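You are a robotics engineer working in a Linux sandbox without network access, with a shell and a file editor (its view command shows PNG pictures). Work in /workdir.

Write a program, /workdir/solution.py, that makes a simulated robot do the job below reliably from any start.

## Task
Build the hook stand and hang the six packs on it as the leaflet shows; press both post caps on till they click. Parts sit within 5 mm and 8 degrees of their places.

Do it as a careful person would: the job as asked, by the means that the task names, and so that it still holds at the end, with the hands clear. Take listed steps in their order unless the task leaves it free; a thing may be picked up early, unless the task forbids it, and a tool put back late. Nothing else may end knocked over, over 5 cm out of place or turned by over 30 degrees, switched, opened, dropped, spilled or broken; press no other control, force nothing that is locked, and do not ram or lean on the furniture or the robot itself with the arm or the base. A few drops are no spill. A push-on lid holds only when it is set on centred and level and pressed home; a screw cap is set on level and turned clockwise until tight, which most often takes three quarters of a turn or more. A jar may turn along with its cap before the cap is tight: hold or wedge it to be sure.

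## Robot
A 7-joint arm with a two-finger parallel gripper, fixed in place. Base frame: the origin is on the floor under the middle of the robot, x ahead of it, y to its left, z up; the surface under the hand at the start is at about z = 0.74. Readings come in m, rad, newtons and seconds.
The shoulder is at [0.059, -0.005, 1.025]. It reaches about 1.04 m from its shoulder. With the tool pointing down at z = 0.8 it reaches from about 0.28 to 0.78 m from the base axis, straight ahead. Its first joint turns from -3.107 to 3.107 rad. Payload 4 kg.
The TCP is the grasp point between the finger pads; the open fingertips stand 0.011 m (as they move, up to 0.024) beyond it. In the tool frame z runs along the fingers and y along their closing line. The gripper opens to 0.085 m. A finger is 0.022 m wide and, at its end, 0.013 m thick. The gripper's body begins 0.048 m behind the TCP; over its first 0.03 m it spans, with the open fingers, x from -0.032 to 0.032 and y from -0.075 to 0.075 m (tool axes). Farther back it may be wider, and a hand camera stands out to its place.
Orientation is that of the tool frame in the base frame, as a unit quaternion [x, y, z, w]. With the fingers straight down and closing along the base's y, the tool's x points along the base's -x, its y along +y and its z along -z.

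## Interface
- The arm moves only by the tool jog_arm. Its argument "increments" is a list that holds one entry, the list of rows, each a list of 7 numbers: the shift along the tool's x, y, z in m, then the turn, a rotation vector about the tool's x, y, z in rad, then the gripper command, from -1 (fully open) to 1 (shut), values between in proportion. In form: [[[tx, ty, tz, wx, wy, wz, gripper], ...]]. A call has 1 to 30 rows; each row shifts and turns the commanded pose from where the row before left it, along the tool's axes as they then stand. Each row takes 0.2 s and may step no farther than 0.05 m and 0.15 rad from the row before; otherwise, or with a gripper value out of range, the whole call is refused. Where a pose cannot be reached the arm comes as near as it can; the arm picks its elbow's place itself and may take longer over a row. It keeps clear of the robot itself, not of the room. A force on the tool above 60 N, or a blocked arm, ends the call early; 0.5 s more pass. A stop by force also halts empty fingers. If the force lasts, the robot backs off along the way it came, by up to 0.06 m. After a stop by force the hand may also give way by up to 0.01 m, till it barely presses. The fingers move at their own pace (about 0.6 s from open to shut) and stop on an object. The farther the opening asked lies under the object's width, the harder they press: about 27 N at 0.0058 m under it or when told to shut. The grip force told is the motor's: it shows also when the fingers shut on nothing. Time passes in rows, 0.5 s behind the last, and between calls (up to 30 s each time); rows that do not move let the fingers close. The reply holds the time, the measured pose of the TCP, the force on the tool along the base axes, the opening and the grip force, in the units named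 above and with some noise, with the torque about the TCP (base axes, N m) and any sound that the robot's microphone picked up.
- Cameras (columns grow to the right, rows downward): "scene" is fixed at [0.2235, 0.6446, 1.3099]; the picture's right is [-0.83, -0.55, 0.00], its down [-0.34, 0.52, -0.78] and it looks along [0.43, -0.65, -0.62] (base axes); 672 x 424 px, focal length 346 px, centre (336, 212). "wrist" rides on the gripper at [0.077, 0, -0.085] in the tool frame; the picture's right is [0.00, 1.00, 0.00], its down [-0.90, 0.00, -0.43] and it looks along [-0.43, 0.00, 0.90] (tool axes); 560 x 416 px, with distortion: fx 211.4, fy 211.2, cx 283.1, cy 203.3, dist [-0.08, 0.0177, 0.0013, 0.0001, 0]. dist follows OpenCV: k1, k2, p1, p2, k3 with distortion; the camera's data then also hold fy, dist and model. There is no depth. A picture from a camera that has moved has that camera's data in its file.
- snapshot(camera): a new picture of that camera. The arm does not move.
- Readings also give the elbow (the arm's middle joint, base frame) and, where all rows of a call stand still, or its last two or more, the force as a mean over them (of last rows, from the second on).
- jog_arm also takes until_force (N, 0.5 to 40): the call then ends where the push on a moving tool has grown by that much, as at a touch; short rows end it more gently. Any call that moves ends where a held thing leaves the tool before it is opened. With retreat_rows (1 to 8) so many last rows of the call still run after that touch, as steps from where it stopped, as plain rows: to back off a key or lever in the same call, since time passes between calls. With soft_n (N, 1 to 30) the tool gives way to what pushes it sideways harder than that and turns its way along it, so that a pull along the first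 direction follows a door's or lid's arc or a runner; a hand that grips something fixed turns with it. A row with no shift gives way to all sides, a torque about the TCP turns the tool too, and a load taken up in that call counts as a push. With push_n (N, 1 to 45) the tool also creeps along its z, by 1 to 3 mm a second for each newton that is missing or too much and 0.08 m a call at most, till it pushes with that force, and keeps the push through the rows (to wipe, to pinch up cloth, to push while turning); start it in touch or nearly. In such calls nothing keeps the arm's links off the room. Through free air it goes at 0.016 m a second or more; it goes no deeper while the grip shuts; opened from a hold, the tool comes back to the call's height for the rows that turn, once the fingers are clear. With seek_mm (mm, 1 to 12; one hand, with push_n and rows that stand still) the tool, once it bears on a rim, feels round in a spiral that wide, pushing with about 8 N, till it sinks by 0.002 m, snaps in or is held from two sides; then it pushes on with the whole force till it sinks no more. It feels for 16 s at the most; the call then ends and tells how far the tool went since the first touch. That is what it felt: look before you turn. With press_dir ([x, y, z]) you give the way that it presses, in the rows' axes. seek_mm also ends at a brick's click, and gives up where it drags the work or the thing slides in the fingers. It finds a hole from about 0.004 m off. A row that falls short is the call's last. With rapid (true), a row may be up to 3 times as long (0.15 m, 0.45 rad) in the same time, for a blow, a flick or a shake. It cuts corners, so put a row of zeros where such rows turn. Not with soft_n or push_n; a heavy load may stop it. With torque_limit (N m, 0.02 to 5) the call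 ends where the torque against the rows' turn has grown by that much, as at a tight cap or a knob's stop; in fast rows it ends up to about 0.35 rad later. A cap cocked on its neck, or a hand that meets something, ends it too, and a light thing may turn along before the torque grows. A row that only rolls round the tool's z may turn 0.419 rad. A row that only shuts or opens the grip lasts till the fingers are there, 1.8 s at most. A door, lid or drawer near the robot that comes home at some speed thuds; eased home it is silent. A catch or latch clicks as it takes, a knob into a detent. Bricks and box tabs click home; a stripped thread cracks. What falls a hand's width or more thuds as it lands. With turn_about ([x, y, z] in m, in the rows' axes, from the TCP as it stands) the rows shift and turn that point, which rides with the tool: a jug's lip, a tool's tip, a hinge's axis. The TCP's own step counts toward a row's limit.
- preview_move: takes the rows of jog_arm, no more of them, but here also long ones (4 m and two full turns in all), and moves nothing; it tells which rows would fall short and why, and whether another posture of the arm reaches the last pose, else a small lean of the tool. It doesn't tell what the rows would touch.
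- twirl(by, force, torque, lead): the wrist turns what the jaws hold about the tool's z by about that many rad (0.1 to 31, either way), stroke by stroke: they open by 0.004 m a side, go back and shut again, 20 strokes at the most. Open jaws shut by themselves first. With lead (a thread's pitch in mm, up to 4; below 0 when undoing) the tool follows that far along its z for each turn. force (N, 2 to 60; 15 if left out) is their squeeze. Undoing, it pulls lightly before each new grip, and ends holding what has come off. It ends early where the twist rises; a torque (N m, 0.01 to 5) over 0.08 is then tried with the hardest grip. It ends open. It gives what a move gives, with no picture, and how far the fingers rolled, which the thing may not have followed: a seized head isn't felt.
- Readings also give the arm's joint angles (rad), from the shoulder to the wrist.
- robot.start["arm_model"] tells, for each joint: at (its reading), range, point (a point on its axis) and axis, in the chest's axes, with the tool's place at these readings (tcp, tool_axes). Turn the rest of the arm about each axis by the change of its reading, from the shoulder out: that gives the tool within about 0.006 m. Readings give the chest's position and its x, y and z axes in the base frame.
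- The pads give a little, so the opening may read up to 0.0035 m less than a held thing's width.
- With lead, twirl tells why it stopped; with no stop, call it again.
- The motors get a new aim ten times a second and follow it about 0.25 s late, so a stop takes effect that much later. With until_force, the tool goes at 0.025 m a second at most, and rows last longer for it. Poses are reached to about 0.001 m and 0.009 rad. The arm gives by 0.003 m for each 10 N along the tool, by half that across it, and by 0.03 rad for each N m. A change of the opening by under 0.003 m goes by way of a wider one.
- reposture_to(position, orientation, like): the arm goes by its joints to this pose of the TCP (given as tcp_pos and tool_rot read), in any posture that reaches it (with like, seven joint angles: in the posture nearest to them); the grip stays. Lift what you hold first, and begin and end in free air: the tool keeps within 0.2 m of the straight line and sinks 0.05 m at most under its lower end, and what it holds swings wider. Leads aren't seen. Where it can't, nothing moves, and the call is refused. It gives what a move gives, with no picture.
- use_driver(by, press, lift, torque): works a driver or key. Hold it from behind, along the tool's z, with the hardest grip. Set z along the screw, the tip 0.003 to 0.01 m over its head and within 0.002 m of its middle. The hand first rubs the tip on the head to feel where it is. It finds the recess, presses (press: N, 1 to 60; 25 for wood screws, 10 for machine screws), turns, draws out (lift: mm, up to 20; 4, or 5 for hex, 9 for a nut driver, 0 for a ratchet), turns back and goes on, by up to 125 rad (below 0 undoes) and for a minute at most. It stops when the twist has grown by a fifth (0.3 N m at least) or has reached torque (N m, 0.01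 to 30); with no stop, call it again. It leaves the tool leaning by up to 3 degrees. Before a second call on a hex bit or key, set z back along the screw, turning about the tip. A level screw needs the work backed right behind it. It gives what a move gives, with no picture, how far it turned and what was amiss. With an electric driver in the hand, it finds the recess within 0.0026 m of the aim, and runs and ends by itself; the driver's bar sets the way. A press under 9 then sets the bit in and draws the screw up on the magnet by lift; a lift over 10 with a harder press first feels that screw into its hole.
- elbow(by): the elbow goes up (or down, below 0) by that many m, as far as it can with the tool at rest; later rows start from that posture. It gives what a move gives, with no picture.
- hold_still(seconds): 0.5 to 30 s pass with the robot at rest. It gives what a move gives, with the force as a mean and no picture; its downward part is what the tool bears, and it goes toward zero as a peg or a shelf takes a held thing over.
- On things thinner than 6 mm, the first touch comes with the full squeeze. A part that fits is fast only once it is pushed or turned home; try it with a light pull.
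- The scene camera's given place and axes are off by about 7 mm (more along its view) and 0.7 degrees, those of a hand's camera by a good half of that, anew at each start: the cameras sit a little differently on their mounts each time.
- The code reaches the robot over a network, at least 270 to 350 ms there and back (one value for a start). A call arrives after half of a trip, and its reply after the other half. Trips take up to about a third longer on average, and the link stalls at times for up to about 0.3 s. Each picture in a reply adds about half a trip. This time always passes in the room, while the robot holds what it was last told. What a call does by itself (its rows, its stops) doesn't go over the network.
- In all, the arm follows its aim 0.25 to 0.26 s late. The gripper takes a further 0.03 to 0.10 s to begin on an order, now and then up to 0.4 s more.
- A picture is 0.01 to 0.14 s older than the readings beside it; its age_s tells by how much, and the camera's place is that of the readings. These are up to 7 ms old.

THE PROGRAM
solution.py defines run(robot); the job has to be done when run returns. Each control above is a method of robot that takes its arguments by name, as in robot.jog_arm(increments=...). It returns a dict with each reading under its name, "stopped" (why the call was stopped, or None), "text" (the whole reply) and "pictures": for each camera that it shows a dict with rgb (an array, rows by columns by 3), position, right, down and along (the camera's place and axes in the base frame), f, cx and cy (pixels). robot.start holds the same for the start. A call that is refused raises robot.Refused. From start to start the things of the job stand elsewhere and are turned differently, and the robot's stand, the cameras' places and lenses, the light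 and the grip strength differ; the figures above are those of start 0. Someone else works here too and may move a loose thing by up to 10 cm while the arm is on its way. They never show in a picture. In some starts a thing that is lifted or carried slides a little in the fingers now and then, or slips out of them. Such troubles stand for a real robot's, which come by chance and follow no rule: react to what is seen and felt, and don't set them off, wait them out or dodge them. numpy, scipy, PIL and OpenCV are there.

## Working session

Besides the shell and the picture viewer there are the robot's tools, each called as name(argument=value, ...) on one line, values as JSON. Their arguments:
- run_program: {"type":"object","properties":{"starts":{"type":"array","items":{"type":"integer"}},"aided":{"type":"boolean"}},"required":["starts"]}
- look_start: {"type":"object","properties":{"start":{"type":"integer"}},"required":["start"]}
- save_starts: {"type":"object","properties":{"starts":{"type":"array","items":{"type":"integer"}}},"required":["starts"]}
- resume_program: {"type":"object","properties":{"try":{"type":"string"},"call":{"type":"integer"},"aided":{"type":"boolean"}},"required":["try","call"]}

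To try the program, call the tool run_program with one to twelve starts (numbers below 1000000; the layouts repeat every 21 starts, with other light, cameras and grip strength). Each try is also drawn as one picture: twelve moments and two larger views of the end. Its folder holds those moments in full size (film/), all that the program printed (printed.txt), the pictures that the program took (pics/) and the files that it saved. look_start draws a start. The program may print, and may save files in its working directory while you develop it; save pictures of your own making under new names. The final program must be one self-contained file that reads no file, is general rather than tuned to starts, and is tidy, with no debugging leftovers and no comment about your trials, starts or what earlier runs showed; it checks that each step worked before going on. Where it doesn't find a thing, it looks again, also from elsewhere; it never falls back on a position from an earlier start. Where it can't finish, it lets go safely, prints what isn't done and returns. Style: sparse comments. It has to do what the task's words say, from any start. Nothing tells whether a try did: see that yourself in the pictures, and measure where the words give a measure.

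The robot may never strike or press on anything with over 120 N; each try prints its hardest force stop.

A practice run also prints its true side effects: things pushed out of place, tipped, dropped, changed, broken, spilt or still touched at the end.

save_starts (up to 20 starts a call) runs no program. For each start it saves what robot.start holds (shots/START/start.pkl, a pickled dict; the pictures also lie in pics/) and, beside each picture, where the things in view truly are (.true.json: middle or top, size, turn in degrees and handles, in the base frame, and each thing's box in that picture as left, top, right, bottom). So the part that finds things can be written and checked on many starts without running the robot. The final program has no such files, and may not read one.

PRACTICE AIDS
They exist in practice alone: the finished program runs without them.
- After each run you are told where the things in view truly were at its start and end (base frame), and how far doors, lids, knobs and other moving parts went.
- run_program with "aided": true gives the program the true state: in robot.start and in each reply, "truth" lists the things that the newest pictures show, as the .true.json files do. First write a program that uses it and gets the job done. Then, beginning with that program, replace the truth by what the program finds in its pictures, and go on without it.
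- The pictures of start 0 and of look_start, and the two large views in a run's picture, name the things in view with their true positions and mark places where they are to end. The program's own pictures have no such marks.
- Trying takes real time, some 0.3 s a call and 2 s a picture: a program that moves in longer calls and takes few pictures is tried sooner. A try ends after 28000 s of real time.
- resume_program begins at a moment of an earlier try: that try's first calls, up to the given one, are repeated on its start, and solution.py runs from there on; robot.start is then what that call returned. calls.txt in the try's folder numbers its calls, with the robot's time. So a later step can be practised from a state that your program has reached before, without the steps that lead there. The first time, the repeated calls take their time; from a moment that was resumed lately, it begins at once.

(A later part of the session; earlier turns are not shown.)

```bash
    def plan(self, part, place_cost, *but):
        """The cheapest way to bring the part to hand: its cost, the grip, the twin, the angles and a stopover or None."""
        kind, things = part.kind, self.obstacles(part, *but)
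        grips = GRIPS[kind.name]
        pick, twin, q = self.grip_costs(kind, self.way_out(part), things)
        pick = pick + grips.cost
        g = (pick + place_cost).argmin()
        best = (pick[g] + place_cost[g], g, twin[g], q[g], None)
        if best[0] < 7 or not np.isfinite(pick).any() or kind.name in ('post', 'sign'):
            return best
        stops = self.stopovers(part)
        if not len(stops):
            return best
        twins = np.array(kind.twins[::len(kind.twins) // 8 or 1])
        paths = (np.stack([lifted(stops, 45), stops], 1)[:, None] @ twins[:, None]).reshape(-1, 2, 4, 4)
        sides = []
        for cost in (pick, place_cost + grips.cost):
            some = varied(grips, cost, 8)
            total = hold_costs(self.arm, paths, grips.T[some], grips.width[some], things)[0] + cost[some]
            sides.append((total.reshape(len(stops), -1), some))
        (first, some), (second, _) = sides
        tilt = np.arccos(np.clip(stops[:, 2, 2], -1, 1))
        total = 2 + first.min(1) + tilt + np.minimum(second.min(1, initial=np.inf), 30)
        k = total.argmin()
        if total[k] >= best[0]:
            return best
        t, g = divmod(first[k].argmin(), len(some))
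        return total[k], some[g], twin[some[g]], q[some[g]], stops[k] @ twins[t]

    def approach(self, T, q):
        arm = self.arm
        near, reached = arm.kin.solve(T[None], q[None], 10, relax=False)
        if not reached[0]:
            raise Trouble('a pose is out of reach')
        arm.travel(near[0])

    def pick(self, part, g, twin, q):
        arm, kind = self.arm, part.kind
        grip, width = GRIPS[kind.name].T[g], GRIPS[kind.name].width[g]
        part.T = part.T @ kind.twins[twin]
        self.approach(part.T @ grip @ at(z=-BACK), q)
        pic = arm.look()
        judge = self.judge(kind, part.pics + [pic], part)
        T, mark = judge.trim(part.T, judge.pics)
        here = judge.trim(T, [pic])[1]
        note('pick', kind.name, g, mark, here, twist(inv(part.T) @ T) * 1000, part=(part, T))  #dbg
        if here < 0.2:
            raise Trouble('the part has moved')
        part.T = self.levelled(kind, T, part.T)
        goal = part.T @ grip
        way = np.array([goal @ at(z=-back) for back in (0, 15, 30)])
        wide = next((w for w in (22, 16, 12) if gap(hand_cloud(min(width + w, 85)), way, self.obstacles(part)[1:]).min() > 3 * MM), 8)
        arm.fingers(min(width + wide, 85))
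        arm.line(goal @ at(z=-BACK + 15))
        if not arm.line(goal, until_force=5, step=0.01):
            note('bump', arm.stopped, twist(inv(goal) @ arm.T) * 1000)  #dbg
            if apart(goal, arm.T)[0] > 3 * MM:
                arm.line(goal @ at(z=-BACK))
                raise Trouble('something is in the way of the fingers')
        arm.settle(goal)
        arm.fingers(0)
        note('grip', width, arm.opening, arm.reply['finger_force'], arm.force, twist(inv(goal) @ arm.T) * 1000)  #dbg
        if not max(width - 4.5, 0.8) < arm.opening < width + 2.5:
            arm.fingers(min(width + wide, 85))
            arm.line(goal @ at(z=-BACK))
            raise Trouble('the fingers missed the part')
        slip = twist(inv(goal) @ arm.T) * [1, 0, 1, 0, 1, 0]
        self.held, arm.width = part, width
        self.hold(inv(grip @ untwist(slip)))
        arm.line(lifted(arm.T, 45), until_force=15, step=0.01)
        note('lifted', arm.stopped, arm.force, arm.opening)  #dbg

    def hold(self, grip):
        self.arm.load = (self.held.kind.body, grip)

    def levelled(self, kind, T, like):
        """T without the lean that a part standing on a flat face cannot have, and a round part turned as like is."""
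        if len(kind.twins) > 2:
            T = pose(T[:3, 3], axes_from(T[:3, 2], like[:3, 0]))
        if kind.name != 'hook' and T[2, 2] > np.cos((12 if kind.name in ('cap', 'sign') else 4) * DEG):
            centre = pose(kind.body.centre)
            T = pose((T @ centre)[:3, 3], axes_from(Z, T[:3, 0])) @ inv(centre)
        return T

    def bring(self, path, twins):
        """Carries the held part to the start of the path; gives the path as it is then to be run."""
        arm = self.arm
        paths = path @ np.array(twins)[:, None]
        cost, q = hold_costs(arm, paths, inv(arm.load[1])[None], [arm.width], self.obstacles())
        k = cost[:, 0].argmin()
        if not np.isfinite(cost[k, 0]):
            raise Trouble('the part cannot be put there as it is held')
        self.approach(paths[k, 0] @ inv(arm.load[1]), q[k, 0])
        return twins[k]

    def release(self, slot=None):
        arm, part = self.arm, self.held
        part.T, part.slot = arm.T @ arm.load[1], slot
        arm.load = self.held = None
        arm.fingers(arm.width + 9)
        arm.line(arm.T @ at(z=-25), until_force=8, step=0.01)
        arm.line(arm.T @ at(z=25 - BACK))

    def set_down(self, T):
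        arm = self.arm
        self.bring(np.array([lifted(T, 45), T]), [np.eye(4)])
        self.check_hold(arm.look())
        arm.line(lifted(T, 12) @ inv(arm.load[1]), until_force=4)
        arm.line(lifted(T, -8) @ inv(arm.load[1]), until_force=2, step=0.002)
        note('set down', arm.stopped, twist(inv(T) @ arm.T @ arm.load[1]) * 1000)  #dbg
        self.release()

    def check_hold(self, pic):
        kind, grip = self.held.kind, self.arm.load[1]
        T, mark = fit(kind.edges, pic.tool @ grip, [pic], loose=(1.5, 0.3, 1.5, 0.5, 2, 0.5), frame=pic.tool)
        note('in hand', mark, twist(inv(pic.tool) @ T @ inv(grip)) * 1000, self.arm.force, part=(self.held, T))  #dbg

    def fetch(self, slot):
        """Gets a part for the slot into the hand, held so that it can go in."""
        kind = slot.kind
        for _ in range(8):
            loose = [part for part in self.parts if part.kind is kind and not part.slot]
            if not loose:
                if not self.complete(kind, sum(part.kind is kind for part in self.parts) + 1, self.lost):
                    raise Trouble('the part is nowhere to be seen')
                continue
            place_cost = self.grip_costs(kind, self.way_in(slot), self.obstacles())[0]
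            part = min(loose, key=lambda p: self.plan(p, place_cost)[0]) if len(loose) > 1 else loose[0]
            self.arm.fingers(85)
            self.lost = part.centre
            if not self.inspect(part):
                continue
            part.T = self.levelled(kind, part.T, part.T)
            cost, g, twin, q, stop = self.plan(part, place_cost)
            note('plan', kind.name, cost, g, stop is not None, np.isfinite(place_cost).sum())  #dbg
            if not np.isfinite(cost):
                raise Trouble('the part cannot be gripped')
            self.pick(part, g, twin, q)
            if stop is None:
                return
            self.set_down(stop)
        raise Trouble('the part cannot be brought to hand')

    def seat(self, slot):
        arm, kind = self.arm, slot.kind
        twin = self.bring(self.way_in(slot), kind.twins)
        pic = arm.look()
        self.check_hold(pic)
        T, mark = fit(KINDS['base'].edges, self.stand, [pic], loose=(2, 2, 0.2, 1, 1, 1), flat=True,
                      others=self.things() + [(kind.body, pic.tool @ arm.load[1])])
        note('stand', mark, twist(inv(self.stand) @ T) * 1000)  #dbg
        tools = self.way_in(slot) @ twin @ inv(arm.load[1])
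        arm.line(tools[0])
        arm.settle(tools[0], [0 * X, arm.load[1][:3, 3]])
        if kind.body is PACK:
            arm.line(*tools[1:], until_force=3, step=0.005)
        else:
            arm.line(lifted(tools[-1], -5), until_force=25 if kind.name == 'cap' else 10, step=0.004)
        error = lambda: twist(inv(self.way_in(slot)[-1]) @ arm.T @ arm.load[1] @ inv(twin)) * 1000  #dbg
        note('in', arm.stopped, error(), arm.force, arm.reply['text'][-150:] if 'click' in arm.reply['text'] else '')  #dbg
        if kind.body is not PACK and (arm.T[2, 3] - tools[-1, 2, 3]) > 3 * MM:
            arm.jog(np.zeros((3, 6)), push_n=12, seek_mm=4, press_dir=(-arm.T[2, :3]).tolist())
            note('seek', arm.stopped, error(), arm.force, arm.reply['text'][-300:])  #dbg
        slot.part = self.held
        self.release(slot)
        slot.part.T = self.way_in(slot)[-1]
        arm.fingers(85) if arm.body_gap(arm.T[None], self.obstacles(), 10 * MM, 85)[0] > 5 * MM else None
        if kind.name in ('hook', 'bar', 'cap'):
            part = slot.part
            pics = self.close_ups(part.centre, 2, part, 0.13 + 0.7 * kind.body.radius)
            T, mark = self.judge(kind, pics, part).trim(part.T, pics)
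            note('placed', mark, twist(inv(part.T) @ T) * 1000, part=(part, T))  #dbg
            if kind.name == 'hook' and mark > 0.3:
                part.T = T

    def build(self):
        self.lost = None
        for slot in self.slots:
            for attempt in range(3):
                try:
                    note('---', slot.step)  #dbg
                    self.fetch(slot)
                    self.seat(slot)
                    break
                except Trouble as trouble:
                    note('TROUBLE', trouble, self.arm.stopped)  #dbg
                    if self.held or attempt == 2:
                        raise


STEADY = {'hook': [rot(X, 0.07)], 'cap': tilted(X, 0, 90)}


def varied(grips, cost, count):
    """The cheapest few grips that differ in the way that the hand points."""
    chosen = []
    for g in np.argsort(cost)[:np.isfinite(cost).sum()]:
        if all(np.abs(grips.T[g, :3, :3] - grips.T[k, :3, :3]).max() > 0.2 for k in chosen):
            chosen.append(g)
    return np.array(chosen[:count], int)


def run(robot):
    job = Job(robot)
    try:
        job.survey()
        job.build()
    except Trouble as trouble:
        print('not done:', trouble)
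E
cat > tmp/harness.py <<'E'


import pickle, time, traceback
_LOG, _CALLS, _EVENTS, _run = None, [], [], run
NAME={'base':'hook stand base','post':'stand post','bar':'notched bar','cap':'post cap','hook':'display hook','sign':'header sign','blue':'rim block pack','orange':'drain powder pack','green':'camphor tablet pack'}
def _fmt(v):
    if isinstance(v,np.ndarray): return '['+' '.join(f'{x:.1f}' if np.abs(v).max()>1.5 else f'{x:.3f}' for x in v.ravel())+']'
    if isinstance(v,(float,np.floating)): return f'{v:.2f}'
    return str(v).replace('\n',' | ')
def note(*a,part=None,dump=None):
    extra=''; last=_CALLS[-1][2] if _CALLS else {}
    if part is not None and last.get('truth') is not None:
        c=apply(part[1],part[0].kind.body.centre); ts=[t for t in last['truth'] if t['name']==NAME[part[0].kind.name]]
        if ts:
            t=min(ts,key=lambda t:np.linalg.norm(c-t['centre'])); e=(c-t['centre'])*1000
            extra=f" <err {e[0]:.1f},{e[1]:.1f},{e[2]:.1f} t{np.arccos(np.clip(part[1][2,2],-1,1))/DEG:.0f}/{t['tilt']:.0f}>"
    j=_JOB[0] if _JOB else None
    if j is not None:
        _EVENTS.append(dict(what=a[0],call=len(_CALLS),fix=j.arm.lens.fix,gain=j.arm.lens.gain,stand=j.stand,tray=j.tray,board=j.board,leaflet=j.leaflet,
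            parts=[(p.kind.name,p.T,j.slots.index(p.slot) if p.slot else None,p is j.held) for p in j.parts],load=j.arm.load and j.arm.load[1],T=j.arm.T.copy(),q=j.arm.q,
            part=part and (part[0].kind.name,part[1],j.parts.index(part[0]) if part[0] in j.parts else None)))
    if _LOG: print(len(_CALLS),f"{last.get('time_s',0):.0f}s",f'c{time.process_time():.0f}',*map(_fmt,a),extra,file=_LOG,flush=True)
_JOB=[]
_init=Job.__init__
def _init2(self,robot): _init(self,robot); _JOB[:]=[self]
Job.__init__=_init2
class _Rec:
    def __init__(s,r): s.r,s.start,s.Refused=r,r.start,r.Refused
    def __getattr__(s,name):
        def call(**k):
            try: out=getattr(s.r,name)(**k)
            except s.Refused as e:
                _CALLS.append((name,k,dict(refused=str(e),time_s=_CALLS[-1][2].get('time_s',0) if _CALLS else 0))); raise
            keep=dict(out); keep['pictures']={c:{**p,'rgb':cv2.imencode('.png',np.ascontiguousarray(p['rgb']))[1]} for c,p in (out.get('pictures') or {}).items()}
            _CALLS.append((name,k,keep)); return out
        return call
def run(robot):
    global _LOG
    _LOG=open('log.txt','w')
    try: _run(_Rec(robot))
    except Exception: traceback.print_exc(file=_LOG); print(traceback.format_exc()[-600:])
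    finally:
        note('end'); _LOG.flush()
        pickle.dump(dict(start=dict(robot.start),calls=_CALLS,events=_EVENTS),open('rec.pkl','wb'))
E
cat > build.sh <<'E'
#!/bin/bash
cd /workdir
if [ "$1" = final ]; then cat src/*.py | grep -v '#dbg' > solution.py; else cat src/*.py tmp/harness.py > solution.py; fi
E
chmod +x build.sh; ./build.sh; cat > tmp/t5.py <<'E'
import time; t=time.time()
exec(open('tmp/dev.py').read()); print(time.time()-t,{k:len(g.T) for k,g in GRIPS.items()})
note=lambda *a,**k:None
exec(open('tmp/fake.py').read().split('\n',1)[1])
for n in eval(sys.argv[1]):
    F=pickle.load(open(f'tmp/found{n}.pkl','rb')); D=dict(F); j=Job(Fake(n))
    j.stand,j.tray,j.board,j.leaflet=[D[k] for k in('base','tray','board','leaflet')]; j.set_fixtures()
    j.parts=[Part(KINDS['post'],j.board@T) for T in HOLDERS]+[Part(KINDS[k],T) for k,T in F[4:]]
    for p in j.parts: p.T=j.levelled(p.kind,p.T,p.T)
    out=[]; t=time.time()
    for s in j.slots:
        loose=[p for p in j.parts if p.kind is s.kind and not p.slot]
        pc=j.grip_costs(s.kind,j.way_in(s),j.obstacles())[0]
        plans=[j.plan(p,pc) for p in loose]; k=int(np.argmin([p[0] for p in plans])); c,g,tw,q,stop=plans[k]; p=loose[k]
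        out.append(f"{s.kind.name[:2]}{np.isfinite(pc).sum()}:{c:.1f}{'R' if stop is not None else ''}@{np.arccos(-GRIPS[s.kind.name].T[g][2,2])/DEG:.0f}")
        p.T=j.way_in(s)[-1]; p.slot=s; s.part=p
    print(n,round(time.time()-t),' '.join(out),flush=True)
E
export OMP_NUM_THREADS=1 OPENBLAS_NUM_THREADS=1; python3 tmp/t5.py "RUNS[:6]" > tmp/o1 2>&1 & python3 tmp/t5.py "RUNS[6:]" > tmp/o2 2>&1; wait; cat tmp/o1 tmp/o2
```

```text
4.568668365478516 {'post': 48, 'bar': 50, 'cap': 39, 'hook': 74, 'sign': 27, 'blue': 136, 'orange': 136, 'green': 136}
0 29 po46:0.2@0 po48:0.3@0 ba40:inf@45 ca19:11.1R@90 ca19:inf@0 ho40:1.3@0 ho38:1.4@0 ho42:4.0@30 bl11:1.2@20 or9:1.9@30 gr22:2.0@30 bl53:3.3@60 or45:2.3@30 gr62:inf@0 si26:0.5@0
1 36 po46:0.2@0 po40:0.2@0 ba50:inf@45 ca19:1.4@0 ca19:10.3R@90 ho40:3.8@45 ho40:6.8R@45 ho41:inf@45 bl9:1.2@20 or4:2.5@30 gr2:2.7@30 bl44:0.7@0 or10:5.7R@0 gr5:4.3@30 si27:0.4@0
2 24 po46:0.2@0 po42:0.2@0 ba50:2.0@15 ca19:1.2@15 ca19:5.1@55 ho40:1.4@0 ho40:1.4@0 ho41:inf@45 bl9:1.2@20 or4:2.7@30 gr4:2.7@30 bl35:1.3@0 or14:2.9@30 gr10:3.7@30 si27:0.4@0
3 30 po46:0.2@0 po48:0.3@0 ba50:0.6@0 ca19:10.3R@90 ca19:11.5R@90 ho38:1.3@0 ho38:1.3@0 ho39:2.3@30 bl9:1.5@20 or5:2.3@30 gr4:5.7R@20 bl36:0.9@0 or19:2.9@30 gr18:inf@0 si27:0.3@0
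5 31 po46:0.2@0 po48:0.5@0 ba46:0.8@0 ca19:1.7@30 ca19:11.5R@90 ho34:1.7@0 ho39:1.8@15 ho42:inf@45 bl9:1.4@20 or9:5.0R@0 gr9:1.9@30 bl36:4.1@40 or46:inf@0 gr38:2.2@30 si27:0.5@0
7 38 po46:0.3@0 po42:0.3@0 ba50:inf@45 ca19:1.4@0 ca19:10.9R@90 ho42:1.4@0 ho39:1.6@15 ho40:1.9@15 bl6:1.6@20 or0:32.4R@0 gr0:32.7R@0 bl10:1.9@0 or0:33.9R@20 gr0:33.1R@0 si27:0.4@0
4.565967082977295 {'post': 48, 'bar': 50, 'cap': 39, 'hook': 74, 'sign': 27, 'blue': 136, 'orange': 136, 'green': 136}
10 32 po48:0.3@0 po48:0.4@0 ba50:inf@45 ca19:4.7@55 ca19:10.8R@90 ho42:1.2@0 ho40:1.7@15 ho41:inf@45 bl6:1.1@20 or4:2.2@30 gr4:2.1@30 bl18:0.6@0 or10:4.5R@0 gr10:3.1@30 si27:0.3@0
14 24 po48:0.2@0 po48:0.3@0 ba50:0.8@0 ca19:1.2@0 ca19:inf@0 ho36:4.2@30 ho39:inf@45 ho42:inf@45 bl6:1.1@20 or7:2.0@30 gr9:2.0@30 bl25:0.6@0 or28:2.6@30 gr40:inf@0 si27:0.5@0
15 28 po46:0.4@15 po46:0.2@0 ba50:1.0@15 ca13:1.3@15 ca19:2.7@0 ho28:2.3@30 ho31:2.5@15 ho38:6.3R@45 bl11:1.1@20 or9:2.2@30 gr15:2.3@30 bl47:3.3@60 or44:inf@0 gr36:2.7@30 si27:0.5@0
17 22 po46:0.2@0 po48:0.4@0 ba42:inf@45 ca19:1.3@15 ca19:5.5@55 ho40:1.5@0 ho39:1.5@0 ho42:inf@45 bl11:inf@0 or7:1.9@30 gr11:1.9@30 bl48:4.9@60 or52:2.8@30 gr45:2.2@30 si27:0.4@0
18 31 po46:0.2@0 po40:0.2@0 ba50:2.2@0 ca19:1.9@15 ca19:2.8@30 ho40:1.0@0 ho40:1.2@0 ho41:inf@45 bl7:1.7@20 or4:4.0@30 gr0:32.8R@0 bl38:2.6@30 or10:5.5R@0 gr0:inf@0 si27:0.4@0
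20 39 po46:0.4@0 po46:0.5@0 ba50:inf@45 ca19:10.5R@90 ca19:11.8R@90 ho40:1.4@0 ho40:1.6@15 ho41:4.3@30 bl11:1.2@20 or4:3.1@30 gr4:2.9@30 bl47:0.7@0 or18:5.5R@0 gr7:3.3@30 si27:0.5@0
```

```bash
cd /workdir && wc -l src/*.py tmp/*.py && cat build.sh && ls runs
```

```text
    92 src/a_geom.py
   195 src/b_models.py
   292 src/c_vision.py
   206 src/c_x_find.py
    91 src/d_kin.py
    63 src/e_world.py
   200 src/f_arm.py
    72 src/g_grips.py
   191 src/h_job.py
   274 src/i_work.py
    69 tmp/dev.py
    17 tmp/fake.py
    42 tmp/geo.py
    44 tmp/harness.py
    40 tmp/lib0.py
    38 tmp/lib1.py
    13 tmp/mont.py
    23 tmp/survey.py
    17 tmp/t1.py
     5 tmp/t2.py
    19 tmp/t3.py
     9 tmp/t4.py
    17 tmp/t5.py
     9 tmp/tt.py
  2038 total
#!/bin/bash
cd /workdir
if [ "$1" = final ]; then cat src/*.py | grep -v '#dbg' > solution.py; else cat src/*.py tmp/harness.py > solution.py; fi
003_start0
004_start21
005_start14
006_start15
006_start3
006_start7
007_start0
007_start1
007_start10
007_start14
007_start15
007_start17
007_start18
007_start2
007_start20
007_start3
007_start5
007_start7
```

```bash
cd /workdir && cat src/a_geom.py src/b_models.py
```

```text
"""Builds the hook stand and hangs the six packs on it as the leaflet shows."""
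import itertools

import cv2
import numpy as np
from scipy import ndimage
from scipy.sparse import csgraph
from scipy.spatial import ConvexHull
from scipy.spatial.transform import Rotation

MM = 1e-3
DEG = np.pi / 180
X, Y, Z = np.eye(3)
TABLE = 0.74


# ---------------------------------------------------------------- poses

def unit(v):
    v = np.asarray(v, float)
    return v / np.maximum(np.linalg.norm(v, axis=-1, keepdims=True), 1e-12)


def pose(p=(0, 0, 0), R=np.eye(3)):
    p, R = np.asarray(p, float), np.asarray(R, float)
    T = np.zeros(np.broadcast_shapes(p.shape[:-1], R.shape[:-2]) + (4, 4))
    T[..., :3, :3], T[..., :3, 3], T[..., 3, 3] = R, p, 1
    return T


def turn(vector):
    return Rotation.from_rotvec(vector).as_matrix()


def rot(axis, angle):
    return pose(R=turn(np.multiply.outer(angle, axis)))


def at(x=0.0, y=0.0, z=0.0):
    """A shift given in millimetres."""
    return pose(np.array([x, y, z]) * MM)


def inv(T):
    R = np.swapaxes(T[..., :3, :3], -1, -2)
    return pose(-(R @ T[..., :3, 3:])[..., 0], R)


def apply(T, points):
    points = np.asarray(points, float)
    if points.ndim == 1:
        return T[..., :3, :3] @ points + T[..., :3, 3]
    return points @ np.swapaxes(T[..., :3, :3], -1, -2) + T[..., None, :3, 3]


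def shifted(T, d):
    return pose(d) @ T


def twist(T):
    return np.r_[T[:3, 3], Rotation.from_matrix(T[:3, :3]).as_rotvec()]


def untwist(x):
    return pose(x[..., :3], turn(x[..., 3:]))


def apart(A, B):
    x = twist(inv(A) @ B)
    return np.linalg.norm(x[:3]), np.linalg.norm(x[3:])


def heading(v):
    return np.arctan2(v[..., 1], v[..., 0])


def wrap(angle):
    return (angle + np.pi) % (2 * np.pi) - np.pi


def axes_from(z, x):
    z = unit(z)
    x = unit(x - z * (z @ x))
    return np.array([x, np.cross(z, x), z]).T


def between(A, B, n):
    """The n poses that lead evenly from A to B."""
    s = np.arange(1, n + 1)[:, None] / n
    x = twist(inv(A) @ B)
    return A @ untwist(s * x)


# ---------------------------------------------------------------- shapes (given in millimetres)

class Solid:
    """A convex piece: its faces as half-spaces, and its edges with the faces that meet there."""

    def __init__(self, corners):
        self.corners = np.asarray(corners, float).reshape(-1, 3) * MM
        hull = ConvexHull(self.corners)
        eq = hull.equations
        same = (eq[:, :3] @ eq[:, :3].T > 1 - 1e-7).argmax(1)
        self.planes = eq[np.unique(same)]
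        self.triangles, self.normals = self.corners[hull.simplices], eq[:, :3]
        self.edges = [(*self.corners[np.delete(hull.simplices[i], k)], eq[i, :3], eq[j, :3])
                      for i, row in enumerate(hull.neighbors) for k, j in enumerate(row) if same[i] < same[j]]
        self.outline = np.concatenate([np.linspace(a, b, 2 + int(np.linalg.norm(b - a) / 0.04)) for a, b, _, _ in self.edges])


def box(x, y, z):
    span = [v if isinstance(v, tuple) else (-v, v) for v in (x, y, z)]
    return Solid(list(itertools.product(*span)))


def rod(a, b, ra, rb=None, sides=20):
    a, b = np.array(a, float), np.array(b, float)
    R = axes_from(b - a, X if abs(unit(b - a)[0]) < 0.9 else Y)
    angle = np.arange(sides) * 2 * np.pi / sides
    ring = np.c_[np.cos(angle), np.sin(angle)] @ R[:, :2].T * 1.005
    return Solid(np.r_[a + ring * ra, b + ring * (rb or ra)])


def upright(x, y, z, ra, rb=None):
    return rod((x, y, z[0]), (x, y, z[1]), ra, rb)


def slab(half, outline, x=0):
    return Solid([(x + s * half, y, z) for s in (-1, 1) for y, z in outline])


class Shape:
    """A set of solids with points along their edges and over their faces.

    Marks are printed edges: (point, point, face normal, way out of the part's colour).
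    """

    def __init__(self, solids, marks=(), step=2.5, patch=6.0, paint=None):
        self.solids = solids
        self.planes = np.concatenate([s.planes for s in solids])
        self.first = np.cumsum([0] + [len(s.planes) for s in solids[:-1]])
        self.corners = np.concatenate([s.corners for s in solids])
        self.centre = (self.corners.min(0) + self.corners.max(0)) / 2
        self.radius = np.linalg.norm(self.corners - self.centre, axis=1).max()
        if step:
            self._sample_edges(marks, step * MM)
        if patch:
            self._sample_faces(patch * MM, paint)

    def depth(self, points):
        return np.maximum.reduceat(points @ self.planes[:, :3].T + self.planes[:, 3], self.first, axis=1)

    def _sample_edges(self, marks, step):
        rows = []
        lines = [(k, *e) for k, s in enumerate(self.solids) for e in s.edges]
        for k, a, b, n, m in lines + [(-1, np.array(a) * MM, np.array(b) * MM, n, m) for a, b, n, m in marks]:
            count = max(1, round(np.linalg.norm(b - a) / step))
            rows += [np.r_[a + (b - a) * (i + 0.5) / count, unit(b - a), n, m, k] for i in range(count)]
        rows = np.array(rows)
        depth = self.depth(rows[:, :3])
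        depth[np.arange(len(rows)), rows[:, 12].astype(int)] = 1
        rows = rows[(depth.min(1) > 0.1 * MM) | (rows[:, 12] < 0)]
        self.edge, self.along, self.side_a, self.side_b = np.split(rows[:, :12], 4, axis=1)
        self.mark = rows[:, 12] < 0
        self.sharp = (self.side_a * self.side_b).sum(1) < 0.8

    def _sample_faces(self, patch, paint):
        rows = []
        for k, s in enumerate(self.solids):
            area = np.linalg.norm(np.cross(*np.swapaxes(s.triangles[:, 1:] - s.triangles[:, :1], 0, 1)), axis=1) / 2
            count = max(4, round(area.sum() / patch ** 2))
            i = np.arange(count) + 0.5
            face = np.searchsorted(np.cumsum(area), i / count * area.sum())
            u, v = np.sqrt(i * 0.7548777 % 1)[:, None], (i * 0.5698403 % 1)[:, None]
            a, b, c = np.swapaxes(s.triangles[face], 0, 1)
            p = a * (1 - u) + u * (b * (1 - v) + c * v)
            depth = self.depth(p)
            depth[:, k] = 1
            rows.append(np.c_[p, s.normals[face] * area.sum() / count][depth.min(1) > 0.1 * MM])
        self.skin, self.skin_area = np.split(np.concatenate(rows), 2, axis=1)
        self.tint = paint(self.skin / MM, unit(self.skin_area)) if paint else np.ones(len(self.skin))

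    def blocks(self, eye, points, grow=0.0, short=1.5 * MM):
        """Which of the sight lines from eye to the points pass through the shape."""
        ray = points - eye
        rate = ray @ self.planes[:, :3].T
        rate[np.abs(rate) < 1e-12] = 1e-12
        t = -(self.planes[:, :3] @ eye + self.planes[:, 3] - grow) / rate
        enter = np.maximum.reduceat(np.where(rate < 0, t, 0), self.first, axis=1)
        leave = np.minimum.reduceat(np.where(rate > 0, t, np.inf), self.first, axis=1)
        return ((enter < leave) & (enter < 1 - short / np.linalg.norm(ray, axis=1)[:, None])).any(1)


def ring_marks(centre, radius, normal, sides=16):
    R = axes_from(normal, X)
    angle = np.arange(2 * sides + 1) * np.pi / sides
    way = np.c_[np.cos(angle), np.sin(angle)] @ R[:, :2].T
    points = np.array(centre) + way * radius / np.cos(np.pi / sides)
    return [(points[i], points[i + 2], normal, -way[i + 1]) for i in range(0, 2 * sides, 2)]


def outline_marks(corners, normal):
    corners = np.array(corners, float)
    return [(a, b, normal, unit((a + b) / 2 - corners.mean(0))) for a, b in zip(corners, np.roll(corners, 1, 0))]


POST_X, POST_Y, PLATE, SOCKET_TOP = 128, 40, 6, 46
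POST_LENGTH, SHOULDER = 194, 150
NOTCH_FLOOR, CLIP_DEPTH = 24, 22
HOLE_Z, HOLE_RADIUS, ROD_RADIUS = 83, 7, 2.5
ROD = np.array([[0, -6.4, 6.5], [0, -88.5, 10], [0, -100.5, 17]])

BASE = Shape([box(150, 75, (0, PLATE))] + [upright(s * POST_X, POST_Y, (PLATE, SOCKET_TOP), 15) for s in (-1, 1)],
             step=5, patch=0)
STRIP = Shape([box(135, (-69, -47), (PLATE - 0.1, PLATE))], step=5, patch=8)
POST = Shape([upright(0, 0, (0, SHOULDER), 8), upright(0, 0, (SHOULDER, POST_LENGTH - 5), 5),
              upright(0, 0, (POST_LENGTH - 5, POST_LENGTH), 5, 3)], step=4)
BAR = Shape([box(117, 3, (0, NOTCH_FLOOR))] + [upright(s * POST_X, 0, (0, 30), 11.5) for s in (-1, 1)]
            + [Solid([(x, y, z) for y in (-3, 3) for x, z in
                      ((a, NOTCH_FLOOR), (b, NOTCH_FLOOR), (a + 2, 29), (b - 2, 29))])
               for a, b in ((-119, -91), (-69, -51), (-29, -11), (11, 29), (51, 69), (91, 119))], step=4)
CAP = Shape([upright(0, 0, (0, 16), 11), upright(0, 0, (16, 20), 11, 7)], patch=4)
HOOK = Shape([slab(9.5, [(s * 6.4, 0), (s * 5.6, 0), (s * 3.4, 4), (s * 3.4, CLIP_DEPTH), (s * 6.4, CLIP_DEPTH)])
              for s in (-1, 1)]
             + [box(9.5, 6.4, (CLIP_DEPTH, 25)), box(9.5, 3, (25, 41)),
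                rod(ROD[0], ROD[1], ROD_RADIUS), rod(ROD[1], ROD[2], ROD_RADIUS)], step=2, patch=4)
PACK = Shape([box(25, 10, (0, 66)), box(25, 1, (66, 98))],
             [m for s in (-1, 1) for m in ring_marks((0, s, HOLE_Z), HOLE_RADIUS, s * Y)
              + [((-24, s * 10, z), (24, s * 10, z), s * Y, way) for z, way in ((12, Z), (42, -Z))]],
             paint=lambda p, n: 1.0 - (np.abs(n[:, 1]) > 0.9) * ((p[:, 2] < 66) | (np.hypot(p[:, 0], p[:, 2] - HOLE_Z) < HOLE_RADIUS)))
PRINT = Shape([box(25, 10, (0, 66))], step=0, patch=9, paint=lambda p, n: 0.8 * (np.abs(n[:, 1]) > 0.9))
SIGN = Shape([box(95, 2, (47, 97))] + [box((x - w, x + w), d, z) for x in (-40, 40)
                                       for w, d, z in ((10, 6.4, (0, 25)), (6, 3, (25, 47)))], step=0)
SIGN_FACE = Shape([box(95, 2, (47, 82))], step=4, patch=8)

PLATE_FACE = Shape([box(150, (-45, 75), (0, PLATE))], step=0, patch=14)


def bulk(*solids):
    return Shape(solids, step=0, patch=0)


TRAY_FACE = Shape([box(160, 115, (0, 8))], step=8, patch=25)
TRAY = bulk(box(160, 115, (0, 8)), box((127, 133), 106, (8, 48)), *[box((x - 2, x + 2), 110, (8, 12)) for x in (-41, -68, -111, -139)])
RACK = bulk(box((-95, 145), (165, 275), (0, 12)), *[box((x - 4, x + 4), (163, 277), (8, 64)) for x in range(-75, 126, 50)])
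SHELVES = bulk(box((-75, 160), (310, 800), (0, 450)), box((-175, -75), (335, 800), (0, 300)), box((230, 450), (345, 800), (0, 300)))
NEXT_BENCH = bulk(box((-220, 700), (-1500, -830), (0, 70)))
BOARD_FACE = Shape([box(160, 100, (0, 8))], step=8, patch=25)
HOLDERS = [at(x, -62, 8) for x in (40, 120)]
BOARD = bulk(box(160, 100, (0, 8)), box(62, (2, 8), (8, 34)), *[upright(x, 70, (8, 34), 5) for x in (-128, 128)],
             *[upright(x, -62, (8, 34), 13) for x in (40, 120)])


def on_sheet(y, up, **options):
    return Shape([Solid([(0.45 * s + d, v, 0.893 * s) for v in y for s in up for d in (0, 0.5)])], **options)


PANEL = on_sheet((-168, -32), (13, 83), step=5, patch=10)
MARGIN = on_sheet((-25, 40), (5, 90), step=0, patch=14)
LEAFLET = bulk(Solid([(x, y, z) for y in (-213, 213) for x, z in ((-4, 0), (128, 270), (195, 0))]))
GROUND = bulk(box(3000, 3000, (-100, 0)))


def finger_tip(opening):
    """How far the fingertips stand beyond the TCP, in mm, at an opening in mm."""
    return np.sqrt(57.5 ** 2 - (opening / 2 - 5.7) ** 2) - 33


def link(half, a, b, r):
    angle = np.arange(8) * np.pi / 4
    return slab(half, [(y + r * np.cos(t), z + r * np.sin(t)) for y, z in (a, b) for t in angle])


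MOUNT = pose(np.array([77, 0, -84.6]) * MM, axes_from([-0.4303, 0, 0.9027], Y))


def hand_solids(opening):
    a, tip = opening / 2, finger_tip(opening)
    finger = [slab(11, [(a, tip), (a + 8, tip), (a + 13, tip - 5), (a + 13, tip - 38), (a, tip - 38)]),
              slab(14, [(a + 2, tip - 36), (a + 14, tip - 30), (a + 32, tip - 49), (a + 28, tip - 57), (a + 2, tip - 50)]),
              link(19.5, (13.2, -77.5), (a + 7.5, tip - 44.5), 6),
              link(14, (62, -89.5), (68, -39), 6.5), link(11, (30.6, -83.5), (62, -89.5), 7)]
    camera = Solid(apply(MOUNT, box(18, 22, (-28, -1)).corners) / MM)
    return (finger + [Solid(s.corners * [1, -1, 1] / MM) for s in finger]
            + [box(30, 38, (-100, -56)), rod((0, 0, -85), (0, 0, -150), 38, 44, 12), camera,
               box((35, 80), 22, (-135, -108)), box((40, 82), 46, (-190, -135)), box((-58, -35), 20, (-135, -95))])
```

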